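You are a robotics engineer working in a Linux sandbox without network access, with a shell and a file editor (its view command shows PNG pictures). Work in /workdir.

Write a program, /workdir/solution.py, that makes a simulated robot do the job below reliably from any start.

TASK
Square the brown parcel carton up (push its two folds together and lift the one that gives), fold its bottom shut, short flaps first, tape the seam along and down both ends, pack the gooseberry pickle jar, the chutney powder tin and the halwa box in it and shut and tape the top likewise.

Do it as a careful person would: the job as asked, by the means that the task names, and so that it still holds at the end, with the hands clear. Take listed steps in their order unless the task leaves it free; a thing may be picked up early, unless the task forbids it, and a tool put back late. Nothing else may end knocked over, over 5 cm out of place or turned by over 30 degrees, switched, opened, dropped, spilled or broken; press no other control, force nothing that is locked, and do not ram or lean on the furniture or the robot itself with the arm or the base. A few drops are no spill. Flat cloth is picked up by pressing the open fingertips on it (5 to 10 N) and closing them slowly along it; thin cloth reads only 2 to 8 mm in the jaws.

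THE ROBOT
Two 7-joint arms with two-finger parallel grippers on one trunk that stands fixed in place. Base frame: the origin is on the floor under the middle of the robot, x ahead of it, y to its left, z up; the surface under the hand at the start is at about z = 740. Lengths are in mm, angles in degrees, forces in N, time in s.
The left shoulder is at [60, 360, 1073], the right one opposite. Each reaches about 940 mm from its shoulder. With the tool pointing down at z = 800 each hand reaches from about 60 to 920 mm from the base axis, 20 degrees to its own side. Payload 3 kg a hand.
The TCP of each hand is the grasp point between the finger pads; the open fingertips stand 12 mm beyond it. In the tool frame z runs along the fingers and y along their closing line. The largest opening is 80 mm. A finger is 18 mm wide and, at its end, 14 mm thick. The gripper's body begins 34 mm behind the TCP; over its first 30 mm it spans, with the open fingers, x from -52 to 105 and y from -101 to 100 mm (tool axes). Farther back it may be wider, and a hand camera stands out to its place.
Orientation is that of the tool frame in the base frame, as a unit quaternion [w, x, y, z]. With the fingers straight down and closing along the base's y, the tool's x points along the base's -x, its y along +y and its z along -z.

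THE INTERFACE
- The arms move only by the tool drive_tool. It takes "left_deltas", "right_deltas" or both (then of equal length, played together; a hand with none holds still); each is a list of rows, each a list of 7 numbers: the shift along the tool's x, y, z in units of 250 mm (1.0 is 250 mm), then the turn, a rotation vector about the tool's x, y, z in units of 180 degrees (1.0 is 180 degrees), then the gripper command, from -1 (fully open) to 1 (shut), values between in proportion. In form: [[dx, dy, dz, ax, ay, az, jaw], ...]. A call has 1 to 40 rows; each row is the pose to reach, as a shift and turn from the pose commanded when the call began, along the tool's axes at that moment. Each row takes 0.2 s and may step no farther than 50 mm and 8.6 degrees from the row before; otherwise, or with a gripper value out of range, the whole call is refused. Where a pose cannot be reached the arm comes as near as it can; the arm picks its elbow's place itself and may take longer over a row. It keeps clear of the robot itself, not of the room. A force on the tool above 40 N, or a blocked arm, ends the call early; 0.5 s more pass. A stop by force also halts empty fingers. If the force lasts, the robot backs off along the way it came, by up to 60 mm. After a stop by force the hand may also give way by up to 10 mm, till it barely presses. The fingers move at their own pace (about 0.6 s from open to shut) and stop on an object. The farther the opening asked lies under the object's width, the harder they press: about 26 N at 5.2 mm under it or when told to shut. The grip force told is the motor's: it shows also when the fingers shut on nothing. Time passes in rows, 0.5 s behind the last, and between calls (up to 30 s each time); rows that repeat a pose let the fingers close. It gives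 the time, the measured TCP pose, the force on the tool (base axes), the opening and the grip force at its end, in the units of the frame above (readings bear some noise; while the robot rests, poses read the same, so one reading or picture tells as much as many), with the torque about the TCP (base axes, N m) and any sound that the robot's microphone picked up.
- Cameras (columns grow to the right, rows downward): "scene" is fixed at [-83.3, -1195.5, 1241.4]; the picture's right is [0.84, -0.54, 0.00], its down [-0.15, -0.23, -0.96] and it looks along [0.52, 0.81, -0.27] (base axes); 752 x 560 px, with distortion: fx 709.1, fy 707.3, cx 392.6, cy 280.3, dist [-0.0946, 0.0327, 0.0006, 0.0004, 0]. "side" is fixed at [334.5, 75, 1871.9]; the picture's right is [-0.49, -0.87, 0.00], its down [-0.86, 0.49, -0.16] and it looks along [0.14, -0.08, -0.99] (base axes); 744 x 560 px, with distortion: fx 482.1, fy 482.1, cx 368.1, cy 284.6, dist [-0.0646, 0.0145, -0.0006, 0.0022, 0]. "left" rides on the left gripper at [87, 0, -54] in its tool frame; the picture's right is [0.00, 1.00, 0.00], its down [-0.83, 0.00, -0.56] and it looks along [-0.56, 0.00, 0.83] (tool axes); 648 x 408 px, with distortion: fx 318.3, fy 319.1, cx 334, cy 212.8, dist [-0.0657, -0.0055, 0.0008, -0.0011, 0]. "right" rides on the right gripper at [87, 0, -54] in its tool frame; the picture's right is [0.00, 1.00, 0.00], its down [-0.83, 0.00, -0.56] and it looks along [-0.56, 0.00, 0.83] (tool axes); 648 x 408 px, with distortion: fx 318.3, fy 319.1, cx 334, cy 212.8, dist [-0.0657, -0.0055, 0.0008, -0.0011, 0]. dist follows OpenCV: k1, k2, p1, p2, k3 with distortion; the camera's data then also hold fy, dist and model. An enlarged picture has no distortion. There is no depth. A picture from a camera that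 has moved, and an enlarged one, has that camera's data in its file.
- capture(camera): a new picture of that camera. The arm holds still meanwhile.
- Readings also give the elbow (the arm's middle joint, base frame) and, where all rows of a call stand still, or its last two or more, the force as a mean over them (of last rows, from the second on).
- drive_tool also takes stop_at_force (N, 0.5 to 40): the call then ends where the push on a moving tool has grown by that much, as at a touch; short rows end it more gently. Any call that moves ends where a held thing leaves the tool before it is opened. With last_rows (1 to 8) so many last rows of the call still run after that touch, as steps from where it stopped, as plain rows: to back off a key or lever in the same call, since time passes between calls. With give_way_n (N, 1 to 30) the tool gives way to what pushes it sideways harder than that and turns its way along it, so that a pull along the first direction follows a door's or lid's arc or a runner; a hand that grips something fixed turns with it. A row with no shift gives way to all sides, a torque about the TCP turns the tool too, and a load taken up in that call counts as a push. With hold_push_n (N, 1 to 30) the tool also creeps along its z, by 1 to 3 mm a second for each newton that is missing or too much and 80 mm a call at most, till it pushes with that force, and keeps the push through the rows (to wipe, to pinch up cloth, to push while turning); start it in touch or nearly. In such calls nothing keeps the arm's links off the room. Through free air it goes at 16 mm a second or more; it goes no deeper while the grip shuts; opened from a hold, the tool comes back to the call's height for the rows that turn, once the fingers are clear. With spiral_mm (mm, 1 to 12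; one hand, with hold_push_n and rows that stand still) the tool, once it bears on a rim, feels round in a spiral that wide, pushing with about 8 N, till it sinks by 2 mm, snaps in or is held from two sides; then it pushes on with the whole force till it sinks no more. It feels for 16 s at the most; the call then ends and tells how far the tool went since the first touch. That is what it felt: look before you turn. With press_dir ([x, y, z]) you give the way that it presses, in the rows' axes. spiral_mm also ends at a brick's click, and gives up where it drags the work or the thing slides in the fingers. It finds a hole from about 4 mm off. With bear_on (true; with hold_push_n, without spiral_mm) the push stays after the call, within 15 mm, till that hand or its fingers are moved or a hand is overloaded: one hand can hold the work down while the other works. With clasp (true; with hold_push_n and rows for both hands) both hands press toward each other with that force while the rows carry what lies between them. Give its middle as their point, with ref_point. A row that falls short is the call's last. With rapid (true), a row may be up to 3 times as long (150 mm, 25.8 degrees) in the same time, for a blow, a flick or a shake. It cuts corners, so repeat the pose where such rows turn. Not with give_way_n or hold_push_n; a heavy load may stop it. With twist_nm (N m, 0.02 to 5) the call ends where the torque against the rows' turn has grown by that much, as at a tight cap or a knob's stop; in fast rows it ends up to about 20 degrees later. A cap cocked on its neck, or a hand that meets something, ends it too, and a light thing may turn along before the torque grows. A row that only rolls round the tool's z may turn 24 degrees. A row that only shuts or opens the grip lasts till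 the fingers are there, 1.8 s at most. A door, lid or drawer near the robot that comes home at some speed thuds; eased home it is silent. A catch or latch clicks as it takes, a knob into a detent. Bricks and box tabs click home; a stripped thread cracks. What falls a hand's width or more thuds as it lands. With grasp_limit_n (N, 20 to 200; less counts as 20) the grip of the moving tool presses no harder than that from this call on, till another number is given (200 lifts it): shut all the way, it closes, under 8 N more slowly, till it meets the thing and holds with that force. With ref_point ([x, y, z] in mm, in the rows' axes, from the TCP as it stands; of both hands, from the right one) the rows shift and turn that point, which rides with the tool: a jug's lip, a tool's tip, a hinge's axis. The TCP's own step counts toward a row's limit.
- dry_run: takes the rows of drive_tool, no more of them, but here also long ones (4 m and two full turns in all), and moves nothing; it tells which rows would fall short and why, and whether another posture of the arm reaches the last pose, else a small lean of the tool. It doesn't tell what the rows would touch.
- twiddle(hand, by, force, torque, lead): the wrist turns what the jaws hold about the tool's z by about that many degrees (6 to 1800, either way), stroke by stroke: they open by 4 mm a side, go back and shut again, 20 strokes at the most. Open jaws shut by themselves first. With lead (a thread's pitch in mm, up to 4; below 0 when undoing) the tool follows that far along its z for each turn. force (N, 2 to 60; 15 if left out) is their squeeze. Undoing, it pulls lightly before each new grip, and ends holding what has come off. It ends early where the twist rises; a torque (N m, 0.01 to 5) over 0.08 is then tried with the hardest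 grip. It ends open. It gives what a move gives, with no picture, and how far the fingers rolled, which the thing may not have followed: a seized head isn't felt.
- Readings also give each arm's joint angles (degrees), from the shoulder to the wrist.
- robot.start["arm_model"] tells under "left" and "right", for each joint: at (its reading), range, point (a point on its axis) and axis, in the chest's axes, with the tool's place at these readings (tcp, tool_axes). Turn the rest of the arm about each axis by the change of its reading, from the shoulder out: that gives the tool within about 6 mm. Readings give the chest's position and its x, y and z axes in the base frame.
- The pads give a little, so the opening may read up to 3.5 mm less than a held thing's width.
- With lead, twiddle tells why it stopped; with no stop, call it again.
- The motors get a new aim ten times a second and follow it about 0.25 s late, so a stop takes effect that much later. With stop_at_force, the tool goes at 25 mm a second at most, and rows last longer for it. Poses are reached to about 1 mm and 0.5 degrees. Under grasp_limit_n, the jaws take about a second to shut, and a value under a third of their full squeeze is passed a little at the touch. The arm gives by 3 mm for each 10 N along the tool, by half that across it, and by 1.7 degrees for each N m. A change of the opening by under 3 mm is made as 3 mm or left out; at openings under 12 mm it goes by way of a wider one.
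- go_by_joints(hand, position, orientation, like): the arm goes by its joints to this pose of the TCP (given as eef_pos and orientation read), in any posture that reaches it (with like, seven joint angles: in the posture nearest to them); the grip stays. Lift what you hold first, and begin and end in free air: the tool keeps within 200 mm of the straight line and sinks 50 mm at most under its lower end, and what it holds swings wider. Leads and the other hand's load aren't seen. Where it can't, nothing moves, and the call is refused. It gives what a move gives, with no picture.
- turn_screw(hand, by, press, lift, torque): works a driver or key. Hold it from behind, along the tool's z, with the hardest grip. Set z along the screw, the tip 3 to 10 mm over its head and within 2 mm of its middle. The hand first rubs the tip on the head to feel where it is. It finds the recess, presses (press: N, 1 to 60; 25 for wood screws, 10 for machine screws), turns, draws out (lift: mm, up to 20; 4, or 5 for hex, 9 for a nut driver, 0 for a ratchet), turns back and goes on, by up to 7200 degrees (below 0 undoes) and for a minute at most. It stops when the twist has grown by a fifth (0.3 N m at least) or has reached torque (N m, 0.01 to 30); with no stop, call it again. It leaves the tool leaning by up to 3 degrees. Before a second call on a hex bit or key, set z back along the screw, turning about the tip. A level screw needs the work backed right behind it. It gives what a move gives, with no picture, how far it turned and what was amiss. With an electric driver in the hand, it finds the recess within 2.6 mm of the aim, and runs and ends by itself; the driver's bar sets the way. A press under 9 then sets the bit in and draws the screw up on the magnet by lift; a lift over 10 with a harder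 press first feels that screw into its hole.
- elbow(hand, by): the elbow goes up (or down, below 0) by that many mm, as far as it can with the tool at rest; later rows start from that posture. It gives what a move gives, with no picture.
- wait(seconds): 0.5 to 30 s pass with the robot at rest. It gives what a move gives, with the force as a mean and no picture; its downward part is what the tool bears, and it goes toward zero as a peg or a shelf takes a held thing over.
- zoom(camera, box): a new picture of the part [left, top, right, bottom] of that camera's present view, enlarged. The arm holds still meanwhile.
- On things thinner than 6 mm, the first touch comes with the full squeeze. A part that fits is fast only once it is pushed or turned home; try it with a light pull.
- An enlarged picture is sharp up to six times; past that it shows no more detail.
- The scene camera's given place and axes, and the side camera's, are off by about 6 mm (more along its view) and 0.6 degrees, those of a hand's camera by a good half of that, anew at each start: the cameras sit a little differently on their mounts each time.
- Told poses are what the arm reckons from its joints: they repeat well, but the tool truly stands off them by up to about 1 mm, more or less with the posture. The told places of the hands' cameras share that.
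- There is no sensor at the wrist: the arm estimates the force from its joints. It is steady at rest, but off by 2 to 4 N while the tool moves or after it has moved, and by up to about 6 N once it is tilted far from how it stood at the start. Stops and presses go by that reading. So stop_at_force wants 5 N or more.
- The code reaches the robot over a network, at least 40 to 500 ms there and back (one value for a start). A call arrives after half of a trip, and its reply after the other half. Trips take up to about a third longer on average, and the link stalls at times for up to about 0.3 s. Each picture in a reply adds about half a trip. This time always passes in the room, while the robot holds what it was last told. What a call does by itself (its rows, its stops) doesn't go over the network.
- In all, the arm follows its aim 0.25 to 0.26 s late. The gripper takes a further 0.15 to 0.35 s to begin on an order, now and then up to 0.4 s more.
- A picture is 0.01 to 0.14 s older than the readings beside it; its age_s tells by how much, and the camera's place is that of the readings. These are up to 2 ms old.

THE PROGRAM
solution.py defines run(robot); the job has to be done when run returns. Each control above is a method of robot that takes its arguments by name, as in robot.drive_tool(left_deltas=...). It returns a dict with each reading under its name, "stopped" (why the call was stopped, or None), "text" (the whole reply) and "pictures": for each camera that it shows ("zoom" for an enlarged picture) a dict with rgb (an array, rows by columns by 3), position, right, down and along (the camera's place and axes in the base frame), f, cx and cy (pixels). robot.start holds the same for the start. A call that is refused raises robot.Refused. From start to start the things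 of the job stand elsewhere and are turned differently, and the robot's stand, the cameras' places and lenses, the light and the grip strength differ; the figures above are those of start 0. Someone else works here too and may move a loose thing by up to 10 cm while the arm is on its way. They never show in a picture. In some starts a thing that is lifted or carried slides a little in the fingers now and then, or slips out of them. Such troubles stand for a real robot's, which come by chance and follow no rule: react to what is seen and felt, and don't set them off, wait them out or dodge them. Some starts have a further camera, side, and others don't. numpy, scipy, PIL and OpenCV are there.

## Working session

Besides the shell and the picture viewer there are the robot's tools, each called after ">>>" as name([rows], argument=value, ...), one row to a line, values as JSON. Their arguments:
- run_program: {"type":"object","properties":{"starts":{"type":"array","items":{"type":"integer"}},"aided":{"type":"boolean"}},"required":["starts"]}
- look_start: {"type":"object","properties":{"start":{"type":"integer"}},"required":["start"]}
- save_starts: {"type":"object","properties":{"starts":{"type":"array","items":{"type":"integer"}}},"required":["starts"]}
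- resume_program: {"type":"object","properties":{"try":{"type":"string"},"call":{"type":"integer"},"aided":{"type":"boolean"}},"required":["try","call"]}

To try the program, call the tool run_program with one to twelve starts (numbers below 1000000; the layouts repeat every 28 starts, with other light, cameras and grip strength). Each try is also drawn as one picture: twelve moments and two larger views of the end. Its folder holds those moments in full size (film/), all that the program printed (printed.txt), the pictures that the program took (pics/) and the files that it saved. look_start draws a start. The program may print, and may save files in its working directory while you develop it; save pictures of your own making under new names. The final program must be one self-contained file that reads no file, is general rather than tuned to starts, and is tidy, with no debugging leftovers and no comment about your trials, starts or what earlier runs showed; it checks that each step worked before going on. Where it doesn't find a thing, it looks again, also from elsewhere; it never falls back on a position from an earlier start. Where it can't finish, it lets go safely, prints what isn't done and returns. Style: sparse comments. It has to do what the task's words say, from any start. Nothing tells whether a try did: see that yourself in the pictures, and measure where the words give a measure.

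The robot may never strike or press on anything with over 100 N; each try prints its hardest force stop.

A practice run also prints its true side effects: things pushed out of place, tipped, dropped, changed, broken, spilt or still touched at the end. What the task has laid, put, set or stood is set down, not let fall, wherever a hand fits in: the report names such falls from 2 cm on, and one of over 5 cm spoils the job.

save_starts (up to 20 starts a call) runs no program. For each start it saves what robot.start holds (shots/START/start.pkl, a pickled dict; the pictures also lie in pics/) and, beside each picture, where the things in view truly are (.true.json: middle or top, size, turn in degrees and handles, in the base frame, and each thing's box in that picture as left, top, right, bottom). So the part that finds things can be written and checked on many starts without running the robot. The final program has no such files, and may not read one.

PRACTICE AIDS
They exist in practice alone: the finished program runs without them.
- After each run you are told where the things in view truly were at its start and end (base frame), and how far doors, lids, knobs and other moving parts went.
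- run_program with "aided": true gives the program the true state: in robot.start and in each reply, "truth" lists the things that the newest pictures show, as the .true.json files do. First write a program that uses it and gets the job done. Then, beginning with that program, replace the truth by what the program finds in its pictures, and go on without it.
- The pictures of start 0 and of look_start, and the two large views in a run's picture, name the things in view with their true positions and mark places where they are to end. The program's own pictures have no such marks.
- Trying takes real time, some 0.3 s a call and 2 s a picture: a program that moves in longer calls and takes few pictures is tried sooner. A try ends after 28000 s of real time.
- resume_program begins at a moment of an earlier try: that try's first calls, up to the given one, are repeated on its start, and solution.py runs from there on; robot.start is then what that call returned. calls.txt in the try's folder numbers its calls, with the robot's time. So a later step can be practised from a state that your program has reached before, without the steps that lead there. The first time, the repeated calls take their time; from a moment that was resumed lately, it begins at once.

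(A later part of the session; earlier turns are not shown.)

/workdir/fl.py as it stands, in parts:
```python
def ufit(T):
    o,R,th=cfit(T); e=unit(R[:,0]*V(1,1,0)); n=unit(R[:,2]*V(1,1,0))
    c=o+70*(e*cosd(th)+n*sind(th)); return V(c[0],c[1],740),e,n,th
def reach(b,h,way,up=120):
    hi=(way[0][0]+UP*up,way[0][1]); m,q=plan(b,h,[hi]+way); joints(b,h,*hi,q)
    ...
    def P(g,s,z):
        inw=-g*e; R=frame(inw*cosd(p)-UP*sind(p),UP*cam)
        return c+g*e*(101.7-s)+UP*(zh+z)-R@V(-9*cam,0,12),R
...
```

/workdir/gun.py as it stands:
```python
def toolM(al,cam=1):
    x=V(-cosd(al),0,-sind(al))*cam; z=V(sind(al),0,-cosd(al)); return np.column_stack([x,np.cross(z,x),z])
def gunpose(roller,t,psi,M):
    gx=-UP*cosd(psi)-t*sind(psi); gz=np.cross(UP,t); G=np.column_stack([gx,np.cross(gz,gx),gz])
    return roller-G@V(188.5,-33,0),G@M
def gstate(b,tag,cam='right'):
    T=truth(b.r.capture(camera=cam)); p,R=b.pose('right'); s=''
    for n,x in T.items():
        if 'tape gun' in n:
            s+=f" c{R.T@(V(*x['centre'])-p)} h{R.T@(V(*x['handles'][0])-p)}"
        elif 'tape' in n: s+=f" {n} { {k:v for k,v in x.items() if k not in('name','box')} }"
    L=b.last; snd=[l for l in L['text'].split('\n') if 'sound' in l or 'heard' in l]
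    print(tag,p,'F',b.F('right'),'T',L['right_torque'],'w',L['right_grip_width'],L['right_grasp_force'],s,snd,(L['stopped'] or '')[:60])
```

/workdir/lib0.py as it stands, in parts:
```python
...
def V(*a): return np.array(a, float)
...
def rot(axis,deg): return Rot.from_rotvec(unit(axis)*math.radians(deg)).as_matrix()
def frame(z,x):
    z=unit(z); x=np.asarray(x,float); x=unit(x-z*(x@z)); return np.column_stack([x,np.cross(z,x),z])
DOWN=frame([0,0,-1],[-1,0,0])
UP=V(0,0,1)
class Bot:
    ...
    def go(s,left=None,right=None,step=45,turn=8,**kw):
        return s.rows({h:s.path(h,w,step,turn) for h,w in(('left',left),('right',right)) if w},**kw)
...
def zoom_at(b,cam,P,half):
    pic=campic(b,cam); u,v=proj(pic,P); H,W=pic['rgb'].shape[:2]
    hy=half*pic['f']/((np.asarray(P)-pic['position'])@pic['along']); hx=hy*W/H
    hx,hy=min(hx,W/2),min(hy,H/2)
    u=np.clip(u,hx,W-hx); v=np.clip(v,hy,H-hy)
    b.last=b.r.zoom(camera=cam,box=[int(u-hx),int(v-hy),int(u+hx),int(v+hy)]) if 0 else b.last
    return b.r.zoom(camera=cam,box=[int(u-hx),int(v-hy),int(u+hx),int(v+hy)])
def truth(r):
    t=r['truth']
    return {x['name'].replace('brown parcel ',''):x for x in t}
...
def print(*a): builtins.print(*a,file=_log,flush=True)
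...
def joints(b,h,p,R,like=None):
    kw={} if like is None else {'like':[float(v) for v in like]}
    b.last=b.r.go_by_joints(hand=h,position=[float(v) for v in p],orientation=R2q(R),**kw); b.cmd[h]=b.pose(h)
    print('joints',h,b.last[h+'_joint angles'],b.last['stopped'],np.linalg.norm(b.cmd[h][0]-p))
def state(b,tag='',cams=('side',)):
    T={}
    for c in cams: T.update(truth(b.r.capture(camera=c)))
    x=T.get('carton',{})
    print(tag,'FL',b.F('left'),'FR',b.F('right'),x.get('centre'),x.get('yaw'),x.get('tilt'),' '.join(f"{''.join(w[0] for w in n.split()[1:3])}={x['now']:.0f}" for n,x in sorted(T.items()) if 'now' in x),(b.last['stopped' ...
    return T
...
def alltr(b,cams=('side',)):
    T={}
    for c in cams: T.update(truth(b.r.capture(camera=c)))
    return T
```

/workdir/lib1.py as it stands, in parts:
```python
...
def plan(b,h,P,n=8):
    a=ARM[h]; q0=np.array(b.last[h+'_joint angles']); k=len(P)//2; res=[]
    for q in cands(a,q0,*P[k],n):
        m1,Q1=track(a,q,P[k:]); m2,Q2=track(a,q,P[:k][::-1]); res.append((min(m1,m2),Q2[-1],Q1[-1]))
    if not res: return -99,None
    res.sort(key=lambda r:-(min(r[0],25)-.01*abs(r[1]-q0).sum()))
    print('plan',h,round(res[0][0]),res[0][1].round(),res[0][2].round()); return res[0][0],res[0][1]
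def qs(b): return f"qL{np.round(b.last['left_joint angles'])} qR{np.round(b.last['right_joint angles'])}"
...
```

```bash
cd /workdir && cat sq.py cl.py last.sh mont.py; ./last.sh 200 | tail -40; ls runs/033_start21 runs/033_start21/pics | head -80
```

```text
def open_up(b,c,ex,shift=60,top=88,hold=0):
    def L(s,z,tl):
        R=frame(ex*sind(tl)-UP*cosd(tl),ex); return c+ex*s+UP*(z+18*sind(tl))-R@V(9,0,12),R
    def Rr(s,z,tr=0):
        R=frame(-ex*sind(tr)-UP*cosd(tr),-ex); return c+ex*s+UP*z-R@V(9,0,12),R
    b.go(left=[(*L(-110,120,8),50),L(-110,15,8)],right=[(*Rr(250,120),50),Rr(250,15)])
    b.go(left=[L(-110,0,8),L(-101,0,8)],right=[Rr(250,9.),Rr(241,9.)],step=5)
    b.go(left=[L(-94,0,8)],right=[Rr(234,10.5)],step=2); wall(b)
    def at(th,sh):
        k=float(np.interp(th,[2,8,20,90],[6,6,4,4])); tl=float(np.clip(th-30,8,50))
        g=math.degrees(18*(sind(tl)-sind(8))/200)
        return L(-100+k+sh,np.interp(th,[12,30],[0,1.5]),tl),Rr(100+140*cosd(th-g)-k+sh,5.+140*sind(th-g)-2*(1-cosd(th)),0)
    last=2
    for th in(15,40,60,75,top,70,55,42):
        ths=np.linspace(last,th,int(abs(th-last)/2.5)+2)[1:]
        sh=(lambda t:float(np.interp(t,[30,70],[0,shift]))) if th>last else (lambda t:shift); last=th
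        b.rows({'left':[(*at(t,sh(t))[0],-.25) for t in ths],'right':[(*at(t,sh(t))[1],-.25) for t in ths]}); wall(b,th)
        if b.last['stopped']: break
        if th==75 and hold:
            for i in range(2): b.last=b.r.wait(seconds=hold); wall(b,'hold')
    b.go(right=[(b.cmd['right'][0]+ex*25,)],left=[(b.cmd['left'][0]-ex*20,)],step=8)
    b.go(right=[(b.cmd['right'][0]+UP*150,)],left=[(b.cmd['left'][0]+UP*250,)])
    return wall(b)
def cframe(b):
    o,R,th=cfit(alltr(b)); ex=unit(R[:,0]*V(1,1,0)); o[2]=740
    return o,ex,np.cross(UP,ex)
def Vee(c,ex,th,dz,t,ds=0,w=40):
    ez=np.cross(UP,ex); R=frame(-ex*sind(t)-UP*cosd(t),-ez)
    return c+ex*(100+140*cosd(th)-35+ds)+UP*(7+140*sind(th)+dz)-R@V(0,w/2,12),R,1-w/40
def round2(b,c,ex,th0,shift=75,top=130,wait=0):
    def L(s,z,tl):
        R=frame(ex*sind(tl)-UP*cosd(tl),ex); return c+ex*s+UP*(z+18*sind(tl))-R@V(9,0,12),R
    b.go(left=[(*L(-115,120,15),50),L(-115,5,15),L(-104,1.5,15)],right=[(*Vee(c,ex,th0,80,20,12)[:2],40),Vee(c,ex,th0,4,20,12)[:2]])
    ths=np.linspace(th0,84,20); sh=np.interp(ths,[50,84],[0,shift])
    b.rows({'left':[(*L(-101+s,1.5,float(np.clip(t-28,15,50))),-.25) for t,s in zip(ths,sh)],
            'right':[Vee(c+ex*s,ex,t,np.interp(t,[th0,78,84],[4,3,2]),20) for t,s in zip(ths,sh)]}); wall(b,'84')
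    c=c+ex*shift
    b.rows({'right':[Vee(c,ex,86,-1,20),Vee(c,ex,88,-4,20)]}); wall(b,'press')
    b.go(left=[(b.cmd['left'][0]-ex*30+UP*10,),(b.cmd['left'][0]-ex*60+UP*220,),(b.cmd['left'][0]-ex*260+UP*260,)]); wall(b,'left off')
    return bend(b,c,ex,88,top,20)
def bend(b,c,ex,th0,top,t0=0):
    P=lambda t:Vee(c,ex,t,np.interp(t,[90,120],[-4,-2]),np.interp(t,[90,110],[t0,0]))
    last=th0
    for th in(110,top,105):
        b.rows({'right':[P(t) for t in np.linspace(last,th,int(abs(th-last)/3)+2)[1:]]}); wall(b,th); last=th; 
        if th==top: t0=0
    b.rows({'right':[Vee(c,ex,t,np.interp(t,[60,105],[3,-3]),0) for t in np.arange(102,59,-3)]}); wall(b,60)
    b.go(right=[(b.cmd['right'][0]+UP*60,)])
    return wall(b,'rest')
HH=('left','right')
def stand_up(b,o,ex,th,goal,yaw,h='left',p0=35,r=48):
    ez=np.cross(UP,ex); H=140*sind(th)+7; c0=V(o[0],o[1],740+H/2)+ex*70*cosd(th)
    def grip(be,ph,t,lift,cam,slide=0):
        Q=rot(UP,yaw*t)@rot(-ex,be); c=c0+(goal-c0)*t+ez*slide; c[2]=740+121*sind(be)+H/2*cosd(be)+lift
        d=rot(-ex,ph)@ez
        return c+Q@(UP*(H/2-1.7)-ez*51-d*r),Q@frame(d,ex*cam)
    def carry(cam): return [grip(8+82*t,np.interp(t,[0,1],[p0-8,0]),t,np.interp(t,[0,.3,1],[0,12,15]),cam,9*(1-t)) for t in np.linspace(0,1,19)]
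    best=None
    for cam in(1,-1):
        P=carry(cam); at=(grip(0,0,0,0,cam)[0],P[0][1]); pre=(at[0]-ez*55+UP*5,at[1]); hi=(pre[0]+UP*130,at[1])
        m,q=plan(b,h,[hi,pre,at]+P[::3])
        if best is None or m>best[0]+3: best=(m,q,P,at,pre,hi)
    m,q,P,at,pre,hi=best
    joints(b,h,*hi,q)
    b.go(**{h:[(*pre,80),at]},step=25); state(b,'at'); print(qs(b))
    b.rows({h:[(*at,0)]+b.seg((*at,0),(*P[0],.25),step=8)+[(*P[0],1)]}); state(b,'pinch'); print(b.last[h+'_grip_width'],b.last[h+'_grasp_force'])
    for S in(P[1:7],P[7:13],P[13:]):
        b.rows({h:[(*p,1) for p in S]}); T=state(b,'carry'); print(qs(b),b.last[h+'_grip_width']); o2,R2,_=cfit(T); print(o2,R2.T.round(2).tolist())
        if b.last['stopped']: return
    b.go(**{h:[(b.cmd[h][0]-UP*15,)]},step=4); state(b,'down')
    b.go(**{h:[(None,None,40),(b.cmd[h][0]+UP*80,)]}); return state(b,'off')
#!/bin/bash
d=$(ls -d /workdir/runs/* | sort | tail -1); echo $d
cat $d/log.txt 2>/dev/null | cut -c1-${1:-230}
import sys,cv2,numpy as np
# usage: mont.py out cols width files...
out,cols,w=sys.argv[1],int(sys.argv[2]),int(sys.argv[3])
ims=[]
for f in sys.argv[4:]:
    i=cv2.imread(f); i=cv2.resize(i,(w,int(i.shape[0]*w/i.shape[1])),interpolation=cv2.INTER_AREA)
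    t='/'.join(f.split('/')[-1:]); cv2.putText(i,t,(3,14),0,.45,(0,0,0),3); cv2.putText(i,t,(3,14),0,.45,(255,255,255),1)
    ims.append(i)
rows=[]
for k in range(0,len(ims),cols):
    r=ims[k:k+cols]; H=max(i.shape[0] for i in r)
    r=[np.pad(i,((0,H-i.shape[0]),(0,0),(0,0))) for i in r]
    while len(r)<cols: r.append(np.zeros_like(r[0]))
    rows.append(np.hstack(r))
cv2.imwrite('view/'+out+'.png',np.vstack(rows))
/workdir/runs/033_start21
[ 478.9 -104.6  740. ] [-0.5 -0.9 -0. ] [ 0.9 -0.5 -0. ]
plan left 56 [-20.  30.  82. 102. -31.  75.  42.] [ -7.  43.  61. 113. -48.  54.  52.]
joints left [-19.0, 27.5, 79.6, 102.5, -28.3, 74.1, 40.6] None 0.666795362463741
reach FL [ 0.4 -0.7 -0.8] FR [-3.8  2.4 -1.3] [415.0, -72.0, 861.0] -117.0 90 bb=-1 bt=0 bw=90 fb=-1 ft=0 lb=50 lt=0 lw=90 rb=52 rt=-0 rw=90 
30 FL [ 1.2 -0.3  2.7] FR [-3.4  2.7 -1. ] [421.0, -64.0, 861.0] -118.0 90 bb=-1 bt=0 bw=92 fb=-1 ft=0 lb=66 lt=-0 lw=88 rb=63 rt=0 rw=88 
hold FL [-1.3 -2.1  9.8] FR [-2.8  1.6 -1.4] [424.0, -59.0, 861.0] -119.0 90 bb=-1 bt=1 bw=93 fb=-1 ft=0 lb=100 lt=-0 lw=87 rb=106 rt=0 rw=87 
plan right 49 [  30.   39.  -38.   63.   46.  128. -149.] [  48.   32.  -38.  105.   44.   96. -160.]
joints right [27.1, 37.8, -32.0, 63.5, 42.6, 126.1, -147.5] None 0.5963481005604099
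qL[ -8.  39.  62. 114. -43.  54.  49.] qR[  30.   40.  -33.   74.   42.  116. -154.]
[-1.4 74.3] FL [-1.   2.2  7.3] FR [ 0.6  0.3 -1.4] [424.0, -59.0, 861.0] -119.0 90 bb=-1 bt=0 bw=93 fb=-1 ft=0 lb=101 lt=-0 lw=87 rb=108 rt=0 rw=87 
[13.7 68.2] FL [-1.6  2.7  7. ] FR [1.1 0.7 9.4] [423.0, -59.0, 861.0] -119.0 90 bb=10 bt=0 bw=93 fb=-1 ft=1 lb=101 lt=-0 lw=87 rb=108 rt=0 rw=87 
[29.1 58.4] FL [-2.2  2.9  6.9] FR [ 1.2 -0.8  7.2] [423.0, -59.0, 861.0] -119.0 90 bb=27 bt=0 bw=93 fb=-1 ft=1 lb=101 lt=-0 lw=87 rb=108 rt=0 rw=87 
[42.  41.7] FL [-2.6  2.5  6.2] FR [ 1.9 -0.7 11.6] [423.0, -59.0, 861.0] -119.0 90 bb=44 bt=-0 bw=93 fb=-1 ft=1 lb=101 lt=-0 lw=87 rb=108 rt=0 rw=87 
[38.  21.7] FL [-2.3  1.   3.3] FR [-0.5  1.1  7.9] [430.0, -62.0, 861.0] -119.0 90 bb=69 bt=6 bw=93 fb=-1 ft=-2 lb=101 lt=-0 lw=87 rb=109 rt=0 rw=87 
[34.   2.7] FL [-1.9  1.8  4. ] FR [-1.6  0.8 10.5] [430.0, -63.0, 861.0] -119.0 90 bb=91 bt=6 bw=93 fb=-1 ft=-2 lb=101 lt=-0 lw=87 rb=109 rt=0 rw=87 
SHORT t: 166.8
left_eef_pos: [452.6, -90.8, 935.3]
left_orientation: [0.001, 0.235, 0.972, 0.001]
left_ft_force: [0.2, 1.3, -1.4]
left_torque: [-0.14, -0.03, -0.01]
left_grip_width: 80.2
left_grasp_force: 0.1
left_joint angles: [-9.2, 36.7, 64.1, 113.5, -40.5, 55.9, 47.8]
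left_elbow: [287.2, 321.9, 1305.0]
left hand out of reach, approached as far as the arm can: row 1 (row 1: the arm would meet the oth
left up FL [ 0.2  1.3 -1.4] FR [-1.2  1.2 11.9] [428.0, -61.0, 861.0] -119.0 90 bb=90 bt=4 bw=93 fb=-1 ft=0 lb=90 lt=-0 lw=87 rb=90 rt=0 rw=87 short left
plan left 24 [-48.  61. 123. 145. -88.  75.  84.] [ -29.   62.   84.  134. -117.   61.   93.]
joints left [-48.9, 59.6, 123.4, 145.1, -87.1, 74.2, 83.9] None 0.5887966549242677
qL[-47.  58. 111. 150. -98.  68.  92.] qR[  44.   30.  -33.  105.   42.   95. -159.]
[-0.8 73.7] FL [-4.1  3.   0.7] FR [ 3.1  0.  14.4] [404.0, -47.0, 861.0] -123.0 90 bb=64 bt=-6 bw=90 fb=15 ft=1 lb=88 lt=-0 lw=90 rb=88 rt=0 rw=90 
[13.7 68.3] FL [-5.   2.1  0.6] FR [ 4.4 -0.3 13.5] [404.0, -47.0, 861.0] -123.0 90 bb=64 bt=-6 bw=91 fb=27 ft=1 lb=88 lt=-0 lw=89 rb=88 rt=0 rw=89 
[28.6 58.9] FL [-5.3  1.6  3.4] FR [ 4.4 -0.7 13.9] [405.0, -46.0, 861.0] -123.0 90 bb=64 bt=-6 bw=91 fb=41 ft=1 lb=87 lt=-0 lw=89 rb=88 rt=0 rw=89 
[42.9 40.8] FL [-5.1  0.2  4.7] FR [ 3.2  0.3 14.4] [405.0, -45.0, 861.0] -123.0 90 bb=64 bt=-7 bw=91 fb=60 ft=2 lb=88 lt=-0 lw=89 rb=88 rt=0 rw=89 
[38.9 20.8] FL [ 2.  -1.3  6.2] FR [ 0.4  1.1 15.8] [403.0, -44.0, 861.0] -123.0 90 bb=64 bt=-9 bw=91 fb=76 ft=4 lb=89 lt=-0 lw=89 rb=88 rt=0 rw=89 
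[34.9  1.8] FL [ 4.3 -2.3 13.4] FR [-0.5  1.4 15.2] [402.0, -44.0, 861.0] -123.0 90 bb=64 bt=-10 bw=91 fb=90 ft=4 lb=90 lt=-0 lw=89 rb=90 rt=0 rw=89 
rest FL [ 1.  -1.3 -0.6] FR [ 0.1  2.1 -1.8] [408.0, -49.0, 861.0] -122.0 90 bb=48 bt=0 bw=92 fb=44 ft=1 lb=88 lt=-0 lw=88 rb=88 rt=0 rw=88 
runs/033_start21:
calls.txt
film
film.png
log.txt
pics
printed.txt
solution.py

runs/033_start21/pics:
120_side.json
120_side.png
121_side.json
121_side.png
124_side.json
124_side.png
127_side.json
127_side.png
130_side.json
130_side.png
135_side.json
135_side.png
137_side.json
137_side.png
139_side.json
139_side.png
141_side.json
141_side.png
143_side.json
143_side.png
145_side.json
145_side.png
147_side.json
147_side.png
152_side.json
152_side.png
154_side.json
154_side.png
156_side.json
156_side.png
158_side.json
158_side.png
161_side.json
161_side.png
163_side.json
163_side.png
165_side.json
165_side.png
166_zoom.json
166_zoom.png
```

View /workdir/start0/pics/000_scene.png

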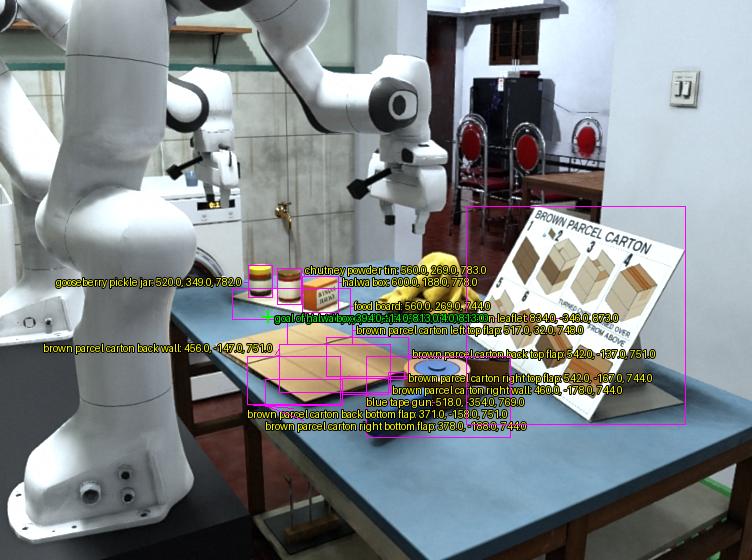

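```bash
cd /workdir && ls view; for d in runs/0{09,10,11,12,13,14,15,16,17,18,19,20}*; do echo $d $(ls $d/pics | grep zoom.png | tr '\n' ' '); done; tail -5 runs/033_start21/calls.txt
```

```text
a.png
scene0.png
scene12.png
scene24.png
side0.png
side12.png
side24.png
runs/009_start21 036_zoom.png 042_zoom.png
runs/010_start21
runs/011_start21
runs/012_start21 009_zoom.png 014_zoom.png
runs/013_start21 056_zoom.png
runs/014_start21 057_zoom.png
runs/015_start21
runs/016_start21
runs/017_start21 061_zoom.png 073_zoom.png
runs/018_start21 015_zoom.png 026_zoom.png 040_zoom.png 044_zoom.png 049_zoom.png
runs/019_start21 028_zoom.png 033_zoom.png 040_zoom.png 046_zoom.png 053_zoom.png 059_zoom.png
runs/020_start21 033_zoom.png 036_zoom.png 046_zoom.png 049_zoom.png
134 181.0 s drive_tool
135 181.1 s capture
136 184.1 s drive_tool
137 184.2 s capture
138 184.3 s zoom
```

```bash
cd /workdir && python mont.py a 3 560 runs/012_start21/pics/009_zoom.png runs/012_start21/pics/014_zoom.png runs/018_start21/pics/015_zoom.png runs/018_start21/pics/026_zoom.png runs/018_start21/pics/040_zoom.png runs/019_start21/pics/028_zoom.png runs/019_start21/pics/040_zoom.png runs/020_start21/pics/033_zoom.png runs/020_start21/pics/049_zoom.png; tail -40 runs/020_start21/solution.py | grep -A30 "def run"; cat runs/020_start21/log.txt | cut -c1-260 | head -40
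```

```text
def run(robot):
    b=Bot(robot); M=toolM(17.2); t=V(-1,0,0)
    b.go(left=[(V(490,60,900),),(V(490,330,1000),)])
    for y,x0,ps,dz in((20,500,30,7),(20,520,-43,6)):
        P=lambda x,z:gunpose(V(x,y,z),t,ps,M)
        b.go(right=[P(x0,810),P(x0,775)]); gstate(b,f'--- {ps}')
        b.go(right=[P(x0,762-dz)],step=3); b.last=robot.wait(seconds=.5); gstate(b,'press')
        b.go(right=[P(x0-50,762-dz)],step=8); gstate(b,'drag')
        zoom_at(b,'scene',V(x0-30,y,790),80)
        b.go(right=[P(x0-60,790)],step=8); gstate(b,'lift')
        zoom_at(b,'scene',V(x0-30,y,790),80)
--- 30 [434.2  21.2 957.1] F [-1.5 -0.8 -4.1] T [0.02, -0.08, 0.11] w 22.0 19.8  c[-44.3  17.7  16.4] h[ 43.7   0.6 -13.3] [] 
press [434.8  21.9 940.5] F [-2.5  0.3  6.3] T [-0.08, -0.76, -0.28] w 22.0 20.0  c[-44.3  17.5  16.5] h[ 44.8   0.4 -14.2] [] 
drag [385.   21.5 939.9] F [1.5 1.3 3.2] T [0.01, -0.61, 0.15] w 22.0 19.8  c[-43.9  17.4  15.9] h[ 44.6   0.1 -13.9] [] 
lift [374.6  21.1 971.8] F [-1.9  0.9 -4.5] T [0.04, -0.06, -0.07] w 22.0 20.3  c[-43.9  17.3  16.3] h[ 44.1   0.5 -13.4] [] 
--- -43 [672.9  21.1 892.2] F [-1.3  0.2 -3.9] T [0.15, -0.42, 0.13] w 22.0 20.5  c[-44.   17.4  16.3] h[ 44.6  -0.6 -13.6] [] 
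press [674.   21.8 878.1] F [ 0.7 -0.2  7.5] T [-0.05, 0.12, 0.03] w 22.0 20.0  c[-44.6  17.1  15.9] h[ 44.6   0.  -13.4] [] 
drag [625.1  22.5 881.6] F [ 3.9  1.3 11.6] T [0.27, -0.1, 0.17] w 22.0 19.9  c[-44.9  17.1  11.7] h[ 46.   -0.1 -10.1] [] 
lift [612.9  21.  907.2] F [ 0.8  1.1 -5.8] T [0.31, -0.39, 0.21] w 22.0 20.1  c[-44.2  17.1  12.3] h[46.5 -0.3 -9.9] [] 
```

View /workdir/view/a.png

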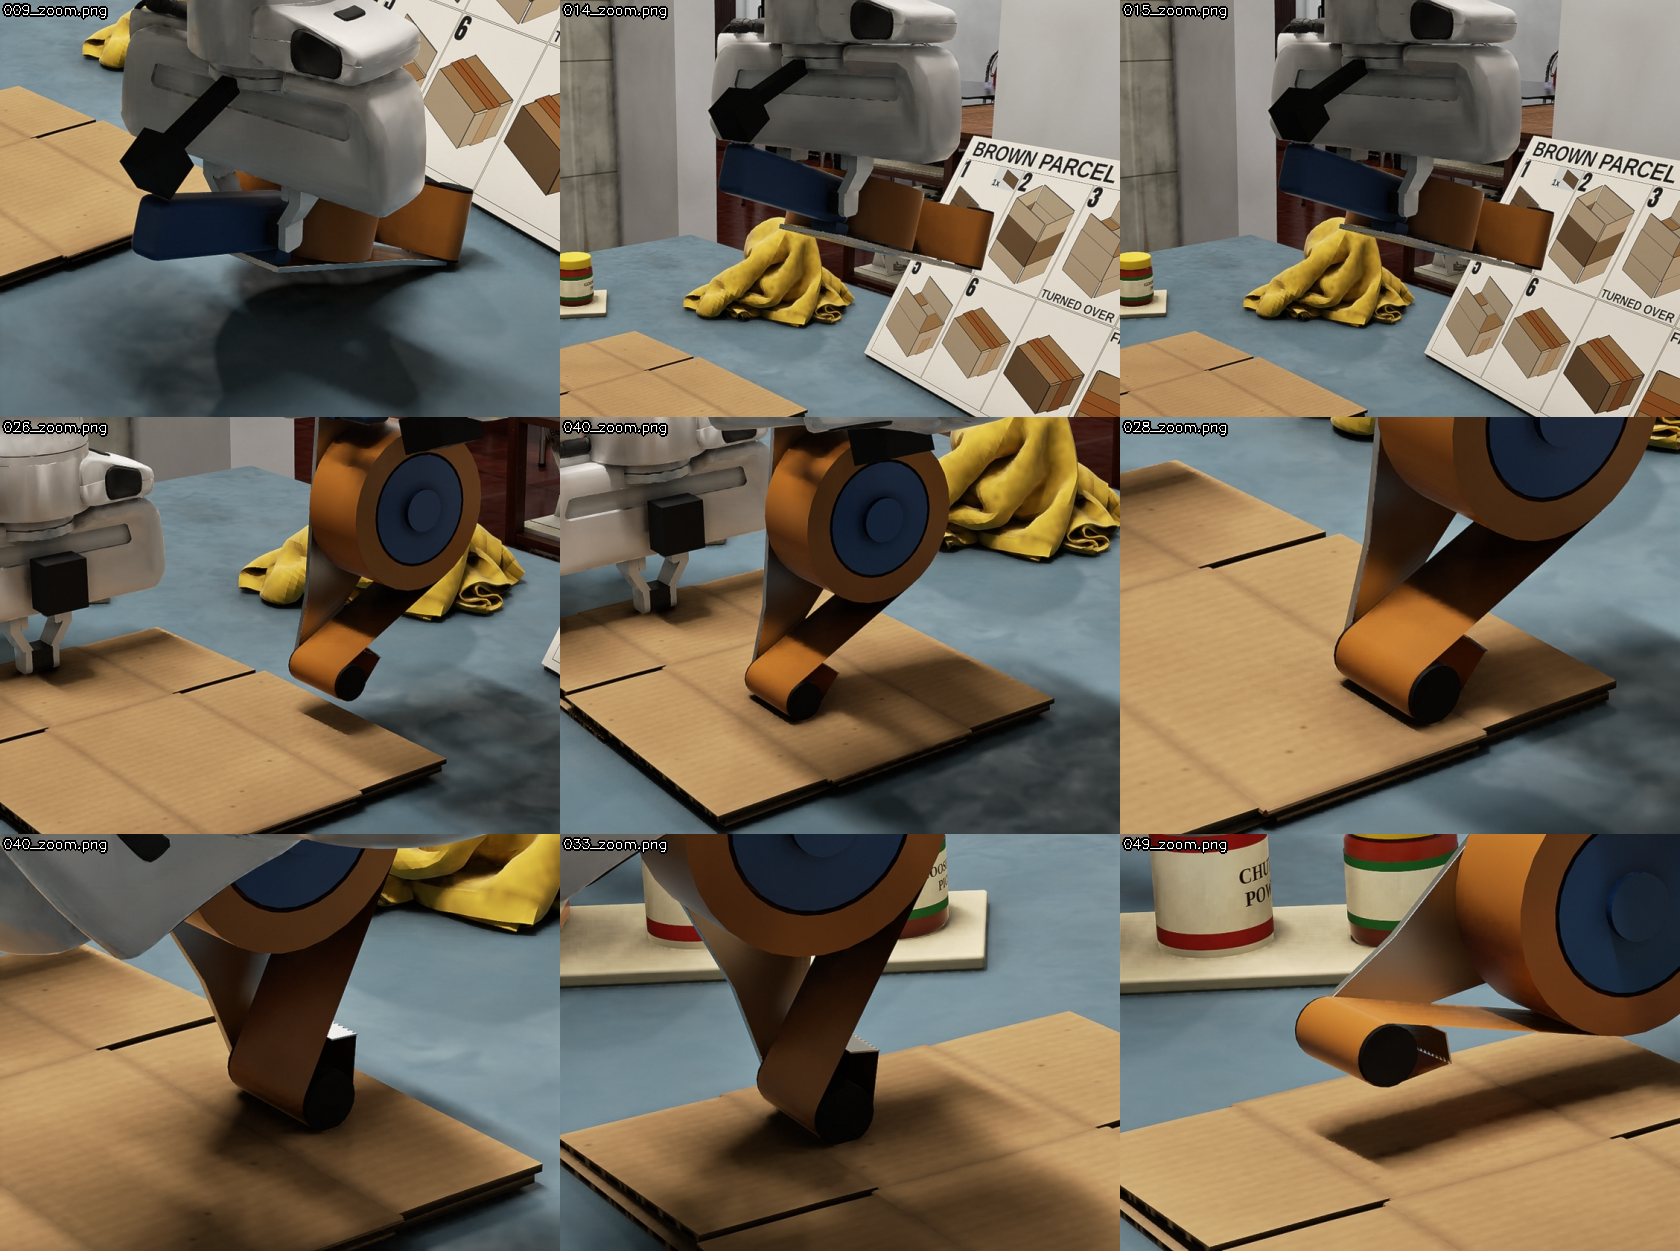

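```bash
cd /workdir && cat >> gun.py <<'EOF'
def sounds(b): return [l for l in b.last['text'].split('\n') if not l.startswith(('left_','right_','t:','chest','truth')) and len(l)<200]
def fetch_gun(b):
    b.go(right=[(V(500,-400,1050),DOWN)])
    T=truth(b.r.capture(camera='right')); g=T['blue tape gun']
    G=rot(UP,g['yaw']); o=V(*g['centre'])
    p=o+G@V(-47,-17.5,0); R=frame(-UP,-G[:,0])
    b.go(right=[(p+UP*100,R,60),(p,)]); b.go(right=[(None,None,0)]*3)
    b.go(right=[(p+UP*60,)],step=10); b.go(right=[(p+UP*330,)],step=25); gstate(b,'lifted')
    return p,R
EOF
cat > exp3.py <<'EOF'
def run(robot):
    b=Bot(robot); c,e,n,th=ufit(alltr(b)); print(c,e,n,th)
    b.go(right=[(b.cmd['right'][0]+V(30,-80,120),)],left=[(b.cmd['left'][0]+V(-30,80,120),)])
    joints(b,'right',V(500,-400,1120),DOWN,[0,20,0,110,0,60,0])
    fetch_gun(b)
    R=frame(-UP,e); P=lambda s,z:(c+e*s+UP*(174+z+12),R)
    reach(b,'left',[P(70,85),P(70,-5)],110); state(b,'reach')
    b.go(left=[(*P(70,65),44)]); b.go(left=[P(70,20)],step=10); state(b,'20'); b.go(left=[P(70,3)],step=5); state(b,'3'); b.go(left=[P(70,-2)],step=3); state(b,'hold')
    M=toolM(17.2); G=lambda s,z,ps:gunpose(c+e*s+UP*(174+z),e,ps,M)
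    way=[G(-170,60,0),G(-135,-55,0),G(-115,-55,0),G(-115,0,0),G(-100,12,10),G(0,12,20),G(100,12,30),G(115,0,45),G(115,-55,45)]
    m,q=plan(b,'right',way); joints(b,'right',*way[0],q); gstate(b,'start'); state(b,'start')
    b.go(right=[G(-160,-55,0),G(-125,-55,0)],step=20); gstate(b,'near'); state(b,'near')
    zoom_at(b,'scene',c+UP*200,200)
EOF
cat lib0.py kin.py lib1.py cl.py fl.py gun.py exp3.py > solution.py
```

```text
(no output)
```

>>> resume_program(try="033_start21", call=137, aided=true)

```text
start 21: the program crashed; ended at 210 s after 20 calls; force stops 0; side effects: parcel back bottom is still touched; parcel front bottom is still touched; parcel gun is still touched; picture: runs/034_start21/film.png
truly, at the start (base frame, mm): brown parcel carton middle [490.0, -10.0, 742.0], turned -90.0 degrees; gooseberry pickle jar middle [606.0, 249.0, 782.0], turned 59.0 degrees; brown parcel carton inside top [445.0, -10.0, 813.0], turned -90.0 degrees; chutney powder tin middle [529.0, 295.0, 783.0], turned 59.0 degrees; halwa box middle [452.0, 341.0, 778.0], turned 59.0 degrees; brown parcel carton back wall middle [490.0, -150.0, 751.0], turned to 178.0 degrees (shut 90.0, open 0.0); brown parcel carton left wall middle [490.0, 20.0, 748.0], turned to 2.0 degrees (shut 90.0, open 0.0); brown parcel carton back bottom flap middle [404.0, -150.0, 751.0], turned to 0.0 degrees (shut 90.0, open 0.0); brown parcel carton right wall middle [490.0, -180.0, 744.0], turned to 2.0 degrees (shut 90.0, open 0.0); brown parcel carton front bottom flap middle [404.0, -10.0, 742.0], turned to 0.0 degrees (shut 90.0, open 0.0); brown parcel carton back top flap middle [576.0, -150.0, 751.0], turned to 0.0 degrees (shut 90.0, open 0.0); brown parcel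 carton left bottom flap middle [408.0, 20.0, 748.0], turned to 0.0 degrees (shut 90.0, open 0.0); brown parcel carton front top flap middle [576.0, -10.0, 742.0], turned to 0.0 degrees (shut 90.0, open 0.0); brown parcel carton right bottom flap middle [408.0, -180.0, 744.0], turned to -0.0 degrees (shut 90.0, open 0.0); brown parcel carton left top flap middle [572.0, 20.0, 748.0], turned to 0.0 degrees (shut 90.0, open 0.0); food board middle [529.0, 295.0, 744.0], turned 59.0 degrees
truly, at the end (base frame, mm): brown parcel carton middle [402.0, -45.0, 861.0], turned -122.0 degrees; gooseberry pickle jar middle [606.0, 249.0, 782.0], turned 59.0 degrees; brown parcel carton inside top [462.0, -83.0, 906.0], turned -122.0 degrees; chutney powder tin middle [529.0, 295.0, 783.0], turned 59.0 degrees; halwa box middle [452.0, 341.0, 778.0], turned 59.0 degrees; brown parcel carton right bottom flap middle [427.0, -141.0, 909.0], turned to 89.5 degrees (shut 90.0, open 0.0); blue tape gun middle [517.0, -380.0, 1084.0], turned 10.0 degrees; brown parcel carton back bottom flap middle [491.0, -105.0, 914.0], turned to 87.1 degrees (shut 90.0, open 0.0); brown parcel carton right wall middle [408.0, -171.0, 861.0], turned to 88.6 degrees (shut 90.0, open 0.0); brown parcel carton front bottom flap middle [432.0, -64.0, 913.0], turned to 88.5 degrees (shut 90.0, open 0.0); brown parcel carton back wall middle [522.0, -124.0, 861.0], turned to 91.4 degrees (shut 90.0, open 0.0); brown parcel carton left bottom flap middle [496.0, -28.0, 908.0], turned to 89.6 degrees (shut 90.0, open 0.0); brown parcel carton right top flap middle [407.0, -170.0, 779.0], turned to 0.0 degrees (shut 90.0, open 0.0); brown parcel carton back top flap middle [521.0, -123.0, 775.0], turned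 to 1.3 degrees (shut 90.0, open 0.0); brown parcel carton left wall middle [516.0, 2.0, 861.0], turned to 88.6 degrees (shut 90.0, open 0.0); brown parcel carton front top flap middle [403.0, -45.0, 775.0], turned to 2.1 degrees (shut 90.0, open 0.0)
truly, parts that move: brown parcel carton back wall turns from 90 (shut) to 0 (open) degrees: 178 at the start, 89.6 to 178 on the way, 91.4 at the end; brown parcel carton left wall turns from 90 (shut) to 0 (open) degrees: 2 at the start, 2 to 90.4 on the way, 88.6 at the end; brown parcel carton back bottom flap turns from 90 (shut) to 0 (open) degrees: 0 at the start, -1.4 to 90.9 on the way, 87.1 at the end; brown parcel carton right wall turns from 90 (shut) to 0 (open) degrees: 2 at the start, 2 to 90.4 on the way, 88.6 at the end; brown parcel carton front bottom flap turns from 90 (shut) to 0 (open) degrees: 0 at the start, -3.7 to 90.3 on the way, 88.5 at the end; brown parcel carton back top flap turns from 90 (shut) to 0 (open) degrees: 0 at the start, -9.5 to 6.2 on the way, 1.3 at the end; brown parcel carton left bottom flap turns from 90 (shut) to 0 (open) degrees: 0 at the start, 0 to 101.4 on the way, 89.6 at the end; brown parcel carton front top flap turns from 90 (shut) to 0 (open) degrees: 0 at the start, -2 to 4.5 on the way, 2.1 at the end
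Traceback (most recent call last):
  File "solution.py", line 290, in run
    m,q=plan(b,'right',way); joints(b,'right',*way[0],q); gstate(b,'start'); state(b,'start')
                             ~~~~~~^^^^^^^^^^^^^^^^^^^^^
  File "solution.py", line 117, in joints
    b.last=b.r.go_by_joints(hand=h,position=[float(v) for v in p],orientation=R2q(R),**kw); b.cmd[h]=b.pose(h)
           ~~~~~~~~~~~~~~~~^^^^^^^^^^^^^^^^^^^^^^^^^^^^^^^^^^^^^^^^^^^^^^^^^^^^^^^^^^^^^^^
Refused: it found no way there; nothing moved
```

```bash
cd /workdir && ./last.sh 220; tail -6 runs/034_start21/calls.txt; ls runs/034_start21/film; python mont.py a 2 700 $(ls runs/034_start21/film/* | tail -2)
```

```text
/workdir/runs/034_start21
[468.3 -88.4 740. ] [-0.5 -0.8 -0. ] [ 0.8 -0.5 -0. ] 88.5
joints right [-7.7, -20.2, 2.2, 132.7, 1.0, 67.7, -6.2] None 0.6324555320337119
lifted [ 476.5 -405.2 1098.8] F [-0.6  0.8 -6.6] T [-0.02, 0.49, 0.13] w 22.0 19.7  c[-44.1  16.9  14.5] h[ 44.4  -1.2 -15. ] [] 
plan left 35 [-64. -47.  92.  91.  47.  88.  84.] [-66. -57. 105. 104.  60.  69.  78.]
joints left [-64.3, -46.5, 92.2, 91.2, 46.5, 87.8, 84.2] None 0.18903133026816177
reach FL [ 0.3  0.5 -0.3] FR [-0.2  0.8 -4.4] [408.0, -49.0, 861.0] -122.0 90 bb=48 bt=0 bw=92 fb=44 ft=1 lb=88 lw=88 rb=88 rt=0 rw=88 
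20 FL [-0.5 -1.2  6.1] FR [-0.3  1.4 -5. ] [401.0, -44.0, 861.0] -122.0 90 bb=62 bt=1 bw=91 fb=71 ft=3 lb=89 lw=89 rb=88 rt=0 rw=89 
3 FL [ 1.6 -0.2  7.9] FR [-0.2  1.6 -5. ] [401.0, -44.0, 861.0] -122.0 90 bb=80 bt=1 bw=91 fb=84 ft=3 lb=89 lw=89 rb=89 rt=0 rw=89 
hold FL [-0.3  0.3 10.7] FR [ 0.   1.4 -4.6] [402.0, -45.0, 861.0] -122.0 90 bb=87 bt=1 bw=91 fb=88 ft=2 lb=90 lw=89 rb=90 rt=0 rw=89 
plan right 36 [ 11.  53.  28.  46.  46. 114.  76.] [-25.   3.  15. 138.  35. 110. -24.]
151 206.9 s drive_tool
152 207.0 s capture
153 208.4 s drive_tool
154 208.5 s capture
155 209.6 s drive_tool
156 209.7 s capture
00_140s.png
01_148s.png
02_148s.png
03_159s.png
04_169s.png
05_169s.png
06_178s.png
07_178s.png
08_190s.png
09_204s.png
10_204s.png
11_210s.png
```

View /workdir/view/a.png

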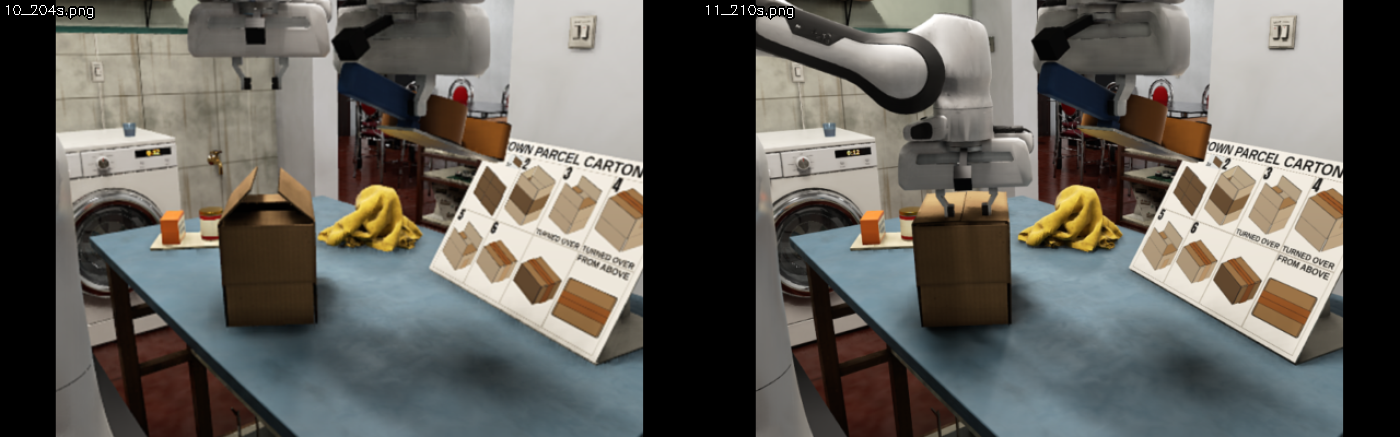

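```bash
cd /workdir && cat > exp3.py <<'EOF'
def run(robot):
    b=Bot(robot); c,e,n,th=ufit(alltr(b)); print(c,e,n,th)
    M=toolM(18); G=lambda s,z,ps,y=0:gunpose(c+e*s+n*y+UP*(174+z),e,ps,M)
    b.go(right=[(V(600,-350,1180),),G(-100,80,0,170),G(-170,60,0,60),G(-170,0,0)],step=35); gstate(b,'start'); state(b,'start'); print(qs(b))
    b.go(right=[G(-160,-55,0),G(-128,-55,0)],step=20); gstate(b,'near'); state(b,'near')
    zoom_at(b,'side',c+UP*200,250)
    b.go(right=[G(-110,-55,0)],step=3,stop_at_force=5); gstate(b,'touch'); state(b,'touch'); print(sounds(b))
    robot.capture(camera='scene')
EOF
cat lib0.py kin.py lib1.py cl.py fl.py gun.py exp3.py > solution.py
```

```text
(no output)
```

>>> resume_program(try="034_start21", call=156, aided=true)

```text
start 21: the program ran to its end; ended at 221 s after 12 calls; force stops 0; side effects: parcel back bottom is still touched; parcel front bottom is still touched; parcel gun is still touched; picture: runs/035_start21/film.png
truly, at the start (base frame, mm): brown parcel carton middle [490.0, -10.0, 742.0], turned -90.0 degrees; gooseberry pickle jar middle [606.0, 249.0, 782.0], turned 59.0 degrees; brown parcel carton inside top [445.0, -10.0, 813.0], turned -90.0 degrees; chutney powder tin middle [529.0, 295.0, 783.0], turned 59.0 degrees; halwa box middle [452.0, 341.0, 778.0], turned 59.0 degrees; brown parcel carton back wall middle [490.0, -150.0, 751.0], turned to 178.0 degrees (shut 90.0, open 0.0); brown parcel carton left wall middle [490.0, 20.0, 748.0], turned to 2.0 degrees (shut 90.0, open 0.0); brown parcel carton back bottom flap middle [404.0, -150.0, 751.0], turned to 0.0 degrees (shut 90.0, open 0.0); brown parcel carton right wall middle [490.0, -180.0, 744.0], turned to 2.0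 degrees (shut 90.0, open 0.0); brown parcel carton front bottom flap middle [404.0, -10.0, 742.0], turned to 0.0 degrees (shut 90.0, open 0.0); brown parcel carton back top flap middle [576.0, -150.0, 751.0], turned to 0.0 degrees (shut 90.0, open 0.0); brown parcel carton left bottom flap middle [408.0, 20.0, 748.0], turned to 0.0 degrees (shut 90.0, open 0.0); brown parcel carton front top flap middle [576.0, -10.0, 742.0], turned to 0.0 degrees (shut 90.0, open 0.0); brown parcel carton right bottom flap middle [408.0, -180.0, 744.0], turned to -0.0 degrees (shut 90.0, open 0.0); brown parcel carton left top flap middle [572.0, 20.0, 748.0], turned to 0.0 degrees (shut 90.0, open 0.0); food board middle [529.0, 295.0, 744.0], turned 59.0 degrees
truly, at the end (base frame, mm): brown parcel carton middle [404.0, -47.0, 861.0], turned -122.0 degrees; gooseberry pickle jar middle [606.0, 249.0, 782.0], turned 59.0 degrees; brown parcel carton inside top [465.0, -85.0, 906.0], turned -122.0 degrees; chutney powder tin middle [529.0, 295.0, 783.0], turned 59.0 degrees; halwa box middle [452.0, 341.0, 778.0], turned 59.0 degrees; brown parcel carton right bottom flap middle [430.0, -143.0, 908.0], turned to 89.6 degrees (shut 90.0, open 0.0); brown parcel carton right wall middle [411.0, -173.0, 861.0], turned to 88.6 degrees (shut 90.0, open 0.0); blue tape gun middle [548.0, 53.0, 1002.0], turned 82.0 degrees; brown parcel carton back bottom flap middle [494.0, -106.0, 913.0], turned to 88.1 degrees (shut 90.0, open 0.0); brown parcel carton front bottom flap middle [434.0, -66.0, 913.0], turned to 89.0 degrees (shut 90.0, open 0.0); brown parcel carton back wall middle [524.0, -125.0, 862.0], turned to 91.4 degrees (shut 90.0, open 0.0); brown parcel carton left bottom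 flap middle [498.0, -29.0, 908.0], turned to 89.6 degrees (shut 90.0, open 0.0); brown parcel carton right top flap middle [410.0, -173.0, 779.0], turned to 0.0 degrees (shut 90.0, open 0.0); brown parcel carton back top flap middle [523.0, -125.0, 775.0], turned to 1.8 degrees (shut 90.0, open 0.0); brown parcel carton left wall middle [518.0, 0.0, 862.0], turned to 88.6 degrees (shut 90.0, open 0.0); brown parcel carton front top flap middle [406.0, -48.0, 775.0], turned to 4.3 degrees (shut 90.0, open 0.0)
truly, parts that move: brown parcel carton back wall turns from 90 (shut) to 0 (open) degrees: 178 at the start, 91.3 to 178 on the way, 91.4 at the end; brown parcel carton left wall turns from 90 (shut) to 0 (open) degrees: 2 at the start, 2 to 88.7 on the way, 88.6 at the end; brown parcel carton back bottom flap turns from 90 (shut) to 0 (open) degrees: 0 at the start, 0 to 88.1 on the way, 88.1 at the end; brown parcel carton right wall turns from 90 (shut) to 0 (open) degrees: 2 at the start, 2 to 88.7 on the way, 88.6 at the end; brown parcel carton front bottom flap turns from 90 (shut) to 0 (open) degrees: 0 at the start, 0 to 89 on the way, 89 at the end; brown parcel carton back top flap turns from 90 (shut) to 0 (open) degrees: 0 at the start, 0 to 2 on the way, 1.8 at the end; brown parcel carton left bottom flap turns from 90 (shut) to 0 (open) degrees: 0 at the start, 0 to 89.6 on the way, 89.6 at the end; brown parcel carton front top flap turns from 90 (shut) to 0 (open) degrees: 0 at the start, 0 to 5.9 on the way, 4.3 at the end
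```

```bash
cd /workdir && ./last.sh 260; d=$(ls -d runs/* | tail -1); tail -12 $d/calls.txt; ls $d/pics/*.png; python mont.py a 2 750 $(ls $d/pics/*.png | tail -5 | grep -v "xx")
```

```text
/workdir/runs/035_start21
[464.2 -86.  740. ] [-0.5 -0.9  0. ] [ 0.9 -0.5  0. ] 88.6
SHORT t: 213.2
left_eef_pos: [433.2, -148.3, 927.4]
left_orientation: [0.002, -0.49, 0.872, -0.005]
left_ft_force: [2.0, -1.8, 8.3]
left_torque: [-0.1, -0.16, 0.05]
left_grip_width: 43.3
left_grasp_force: 0.0
left_joint angles: [-66.1, -55.9, 105.8, 104.7, 58.8, 68.4, 78.6]
left_elbow: [21.9, 77.0, 1232.0]
right_eef_pos: [644.2, -184.5, 1181.9]
right_orientation: [-0.341, 0.095, 0.93, 0.097]
right_ft_fo
start [ 644.2 -184.5 1181.9] F [-0.1  2.2 -5.8] T [0.06, 0.36, 0.33] w 22.0 20.1  c[-43.2  17.4  14.3] h[ 45.9   0.1 -14.9] [] short right
start FL [ 2.  -1.8  8.3] FR [-0.1  2.2 -5.8] [404.0, -47.0, 861.0] -122.0 90 bb=88 bt=2 bw=91 fb=89 ft=4 lb=90 lw=89 rb=90 rt=0 rw=89 short right
qL[-66. -56. 106. 105.  59.  68.  79.] qR[  0.  48.  21.  33.  14. 133.  38.]
near [ 548.1   52.  1047.9] F [ 0.3  1.4 -4.9] T [0.39, 0.01, 0.75] w 22.0 20.5  c[-43.5  17.4  14.6] h[ 44.8   0.  -14.6] [] 
near FL [1.2 0.1 8.4] FR [ 0.3  1.4 -4.9] [404.0, -47.0, 861.0] -122.0 90 bb=88 bt=2 bw=91 fb=89 ft=4 lb=90 lw=89 rb=90 rt=0 rw=89 
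touch [ 539.   37. 1048.] F [ 2.3  4.6 -4.9] T [0.84, -0.38, 0.56] w 22.0 19.9  c[-43.9  17.5  14.9] h[ 44.9  -0.5 -14. ] [] 
touch FL [ 0.8 -1.1  8.4] FR [ 2.3  4.6 -4.9] [404.0, -47.0, 861.0] -122.0 90 bb=88 bt=2 bw=91 fb=89 ft=4 lb=90 lw=89 rb=90 rt=0 rw=89 
["right joints allow a turn about the tool's z of: [60.0, -300.0]", 'stops so far: 1, the hardest at 40 N']
157 209.9 s capture
158 213.2 s drive_tool
159 213.3 s capture
160 213.4 s capture
161 218.2 s drive_tool
162 218.3 s capture
163 218.4 s capture
164 218.6 s zoom
165 220.4 s drive_tool
166 220.5 s capture
167 220.7 s capture
168 220.8 s capture
runs/035_start21/pics/189_side.png
runs/035_start21/pics/190_side.png
runs/035_start21/pics/192_right.png
runs/035_start21/pics/193_side.png
runs/035_start21/pics/196_right.png
runs/035_start21/pics/197_side.png
runs/035_start21/pics/198_zoom.png
runs/035_start21/pics/200_right.png
runs/035_start21/pics/201_side.png
runs/035_start21/pics/202_scene.png
```

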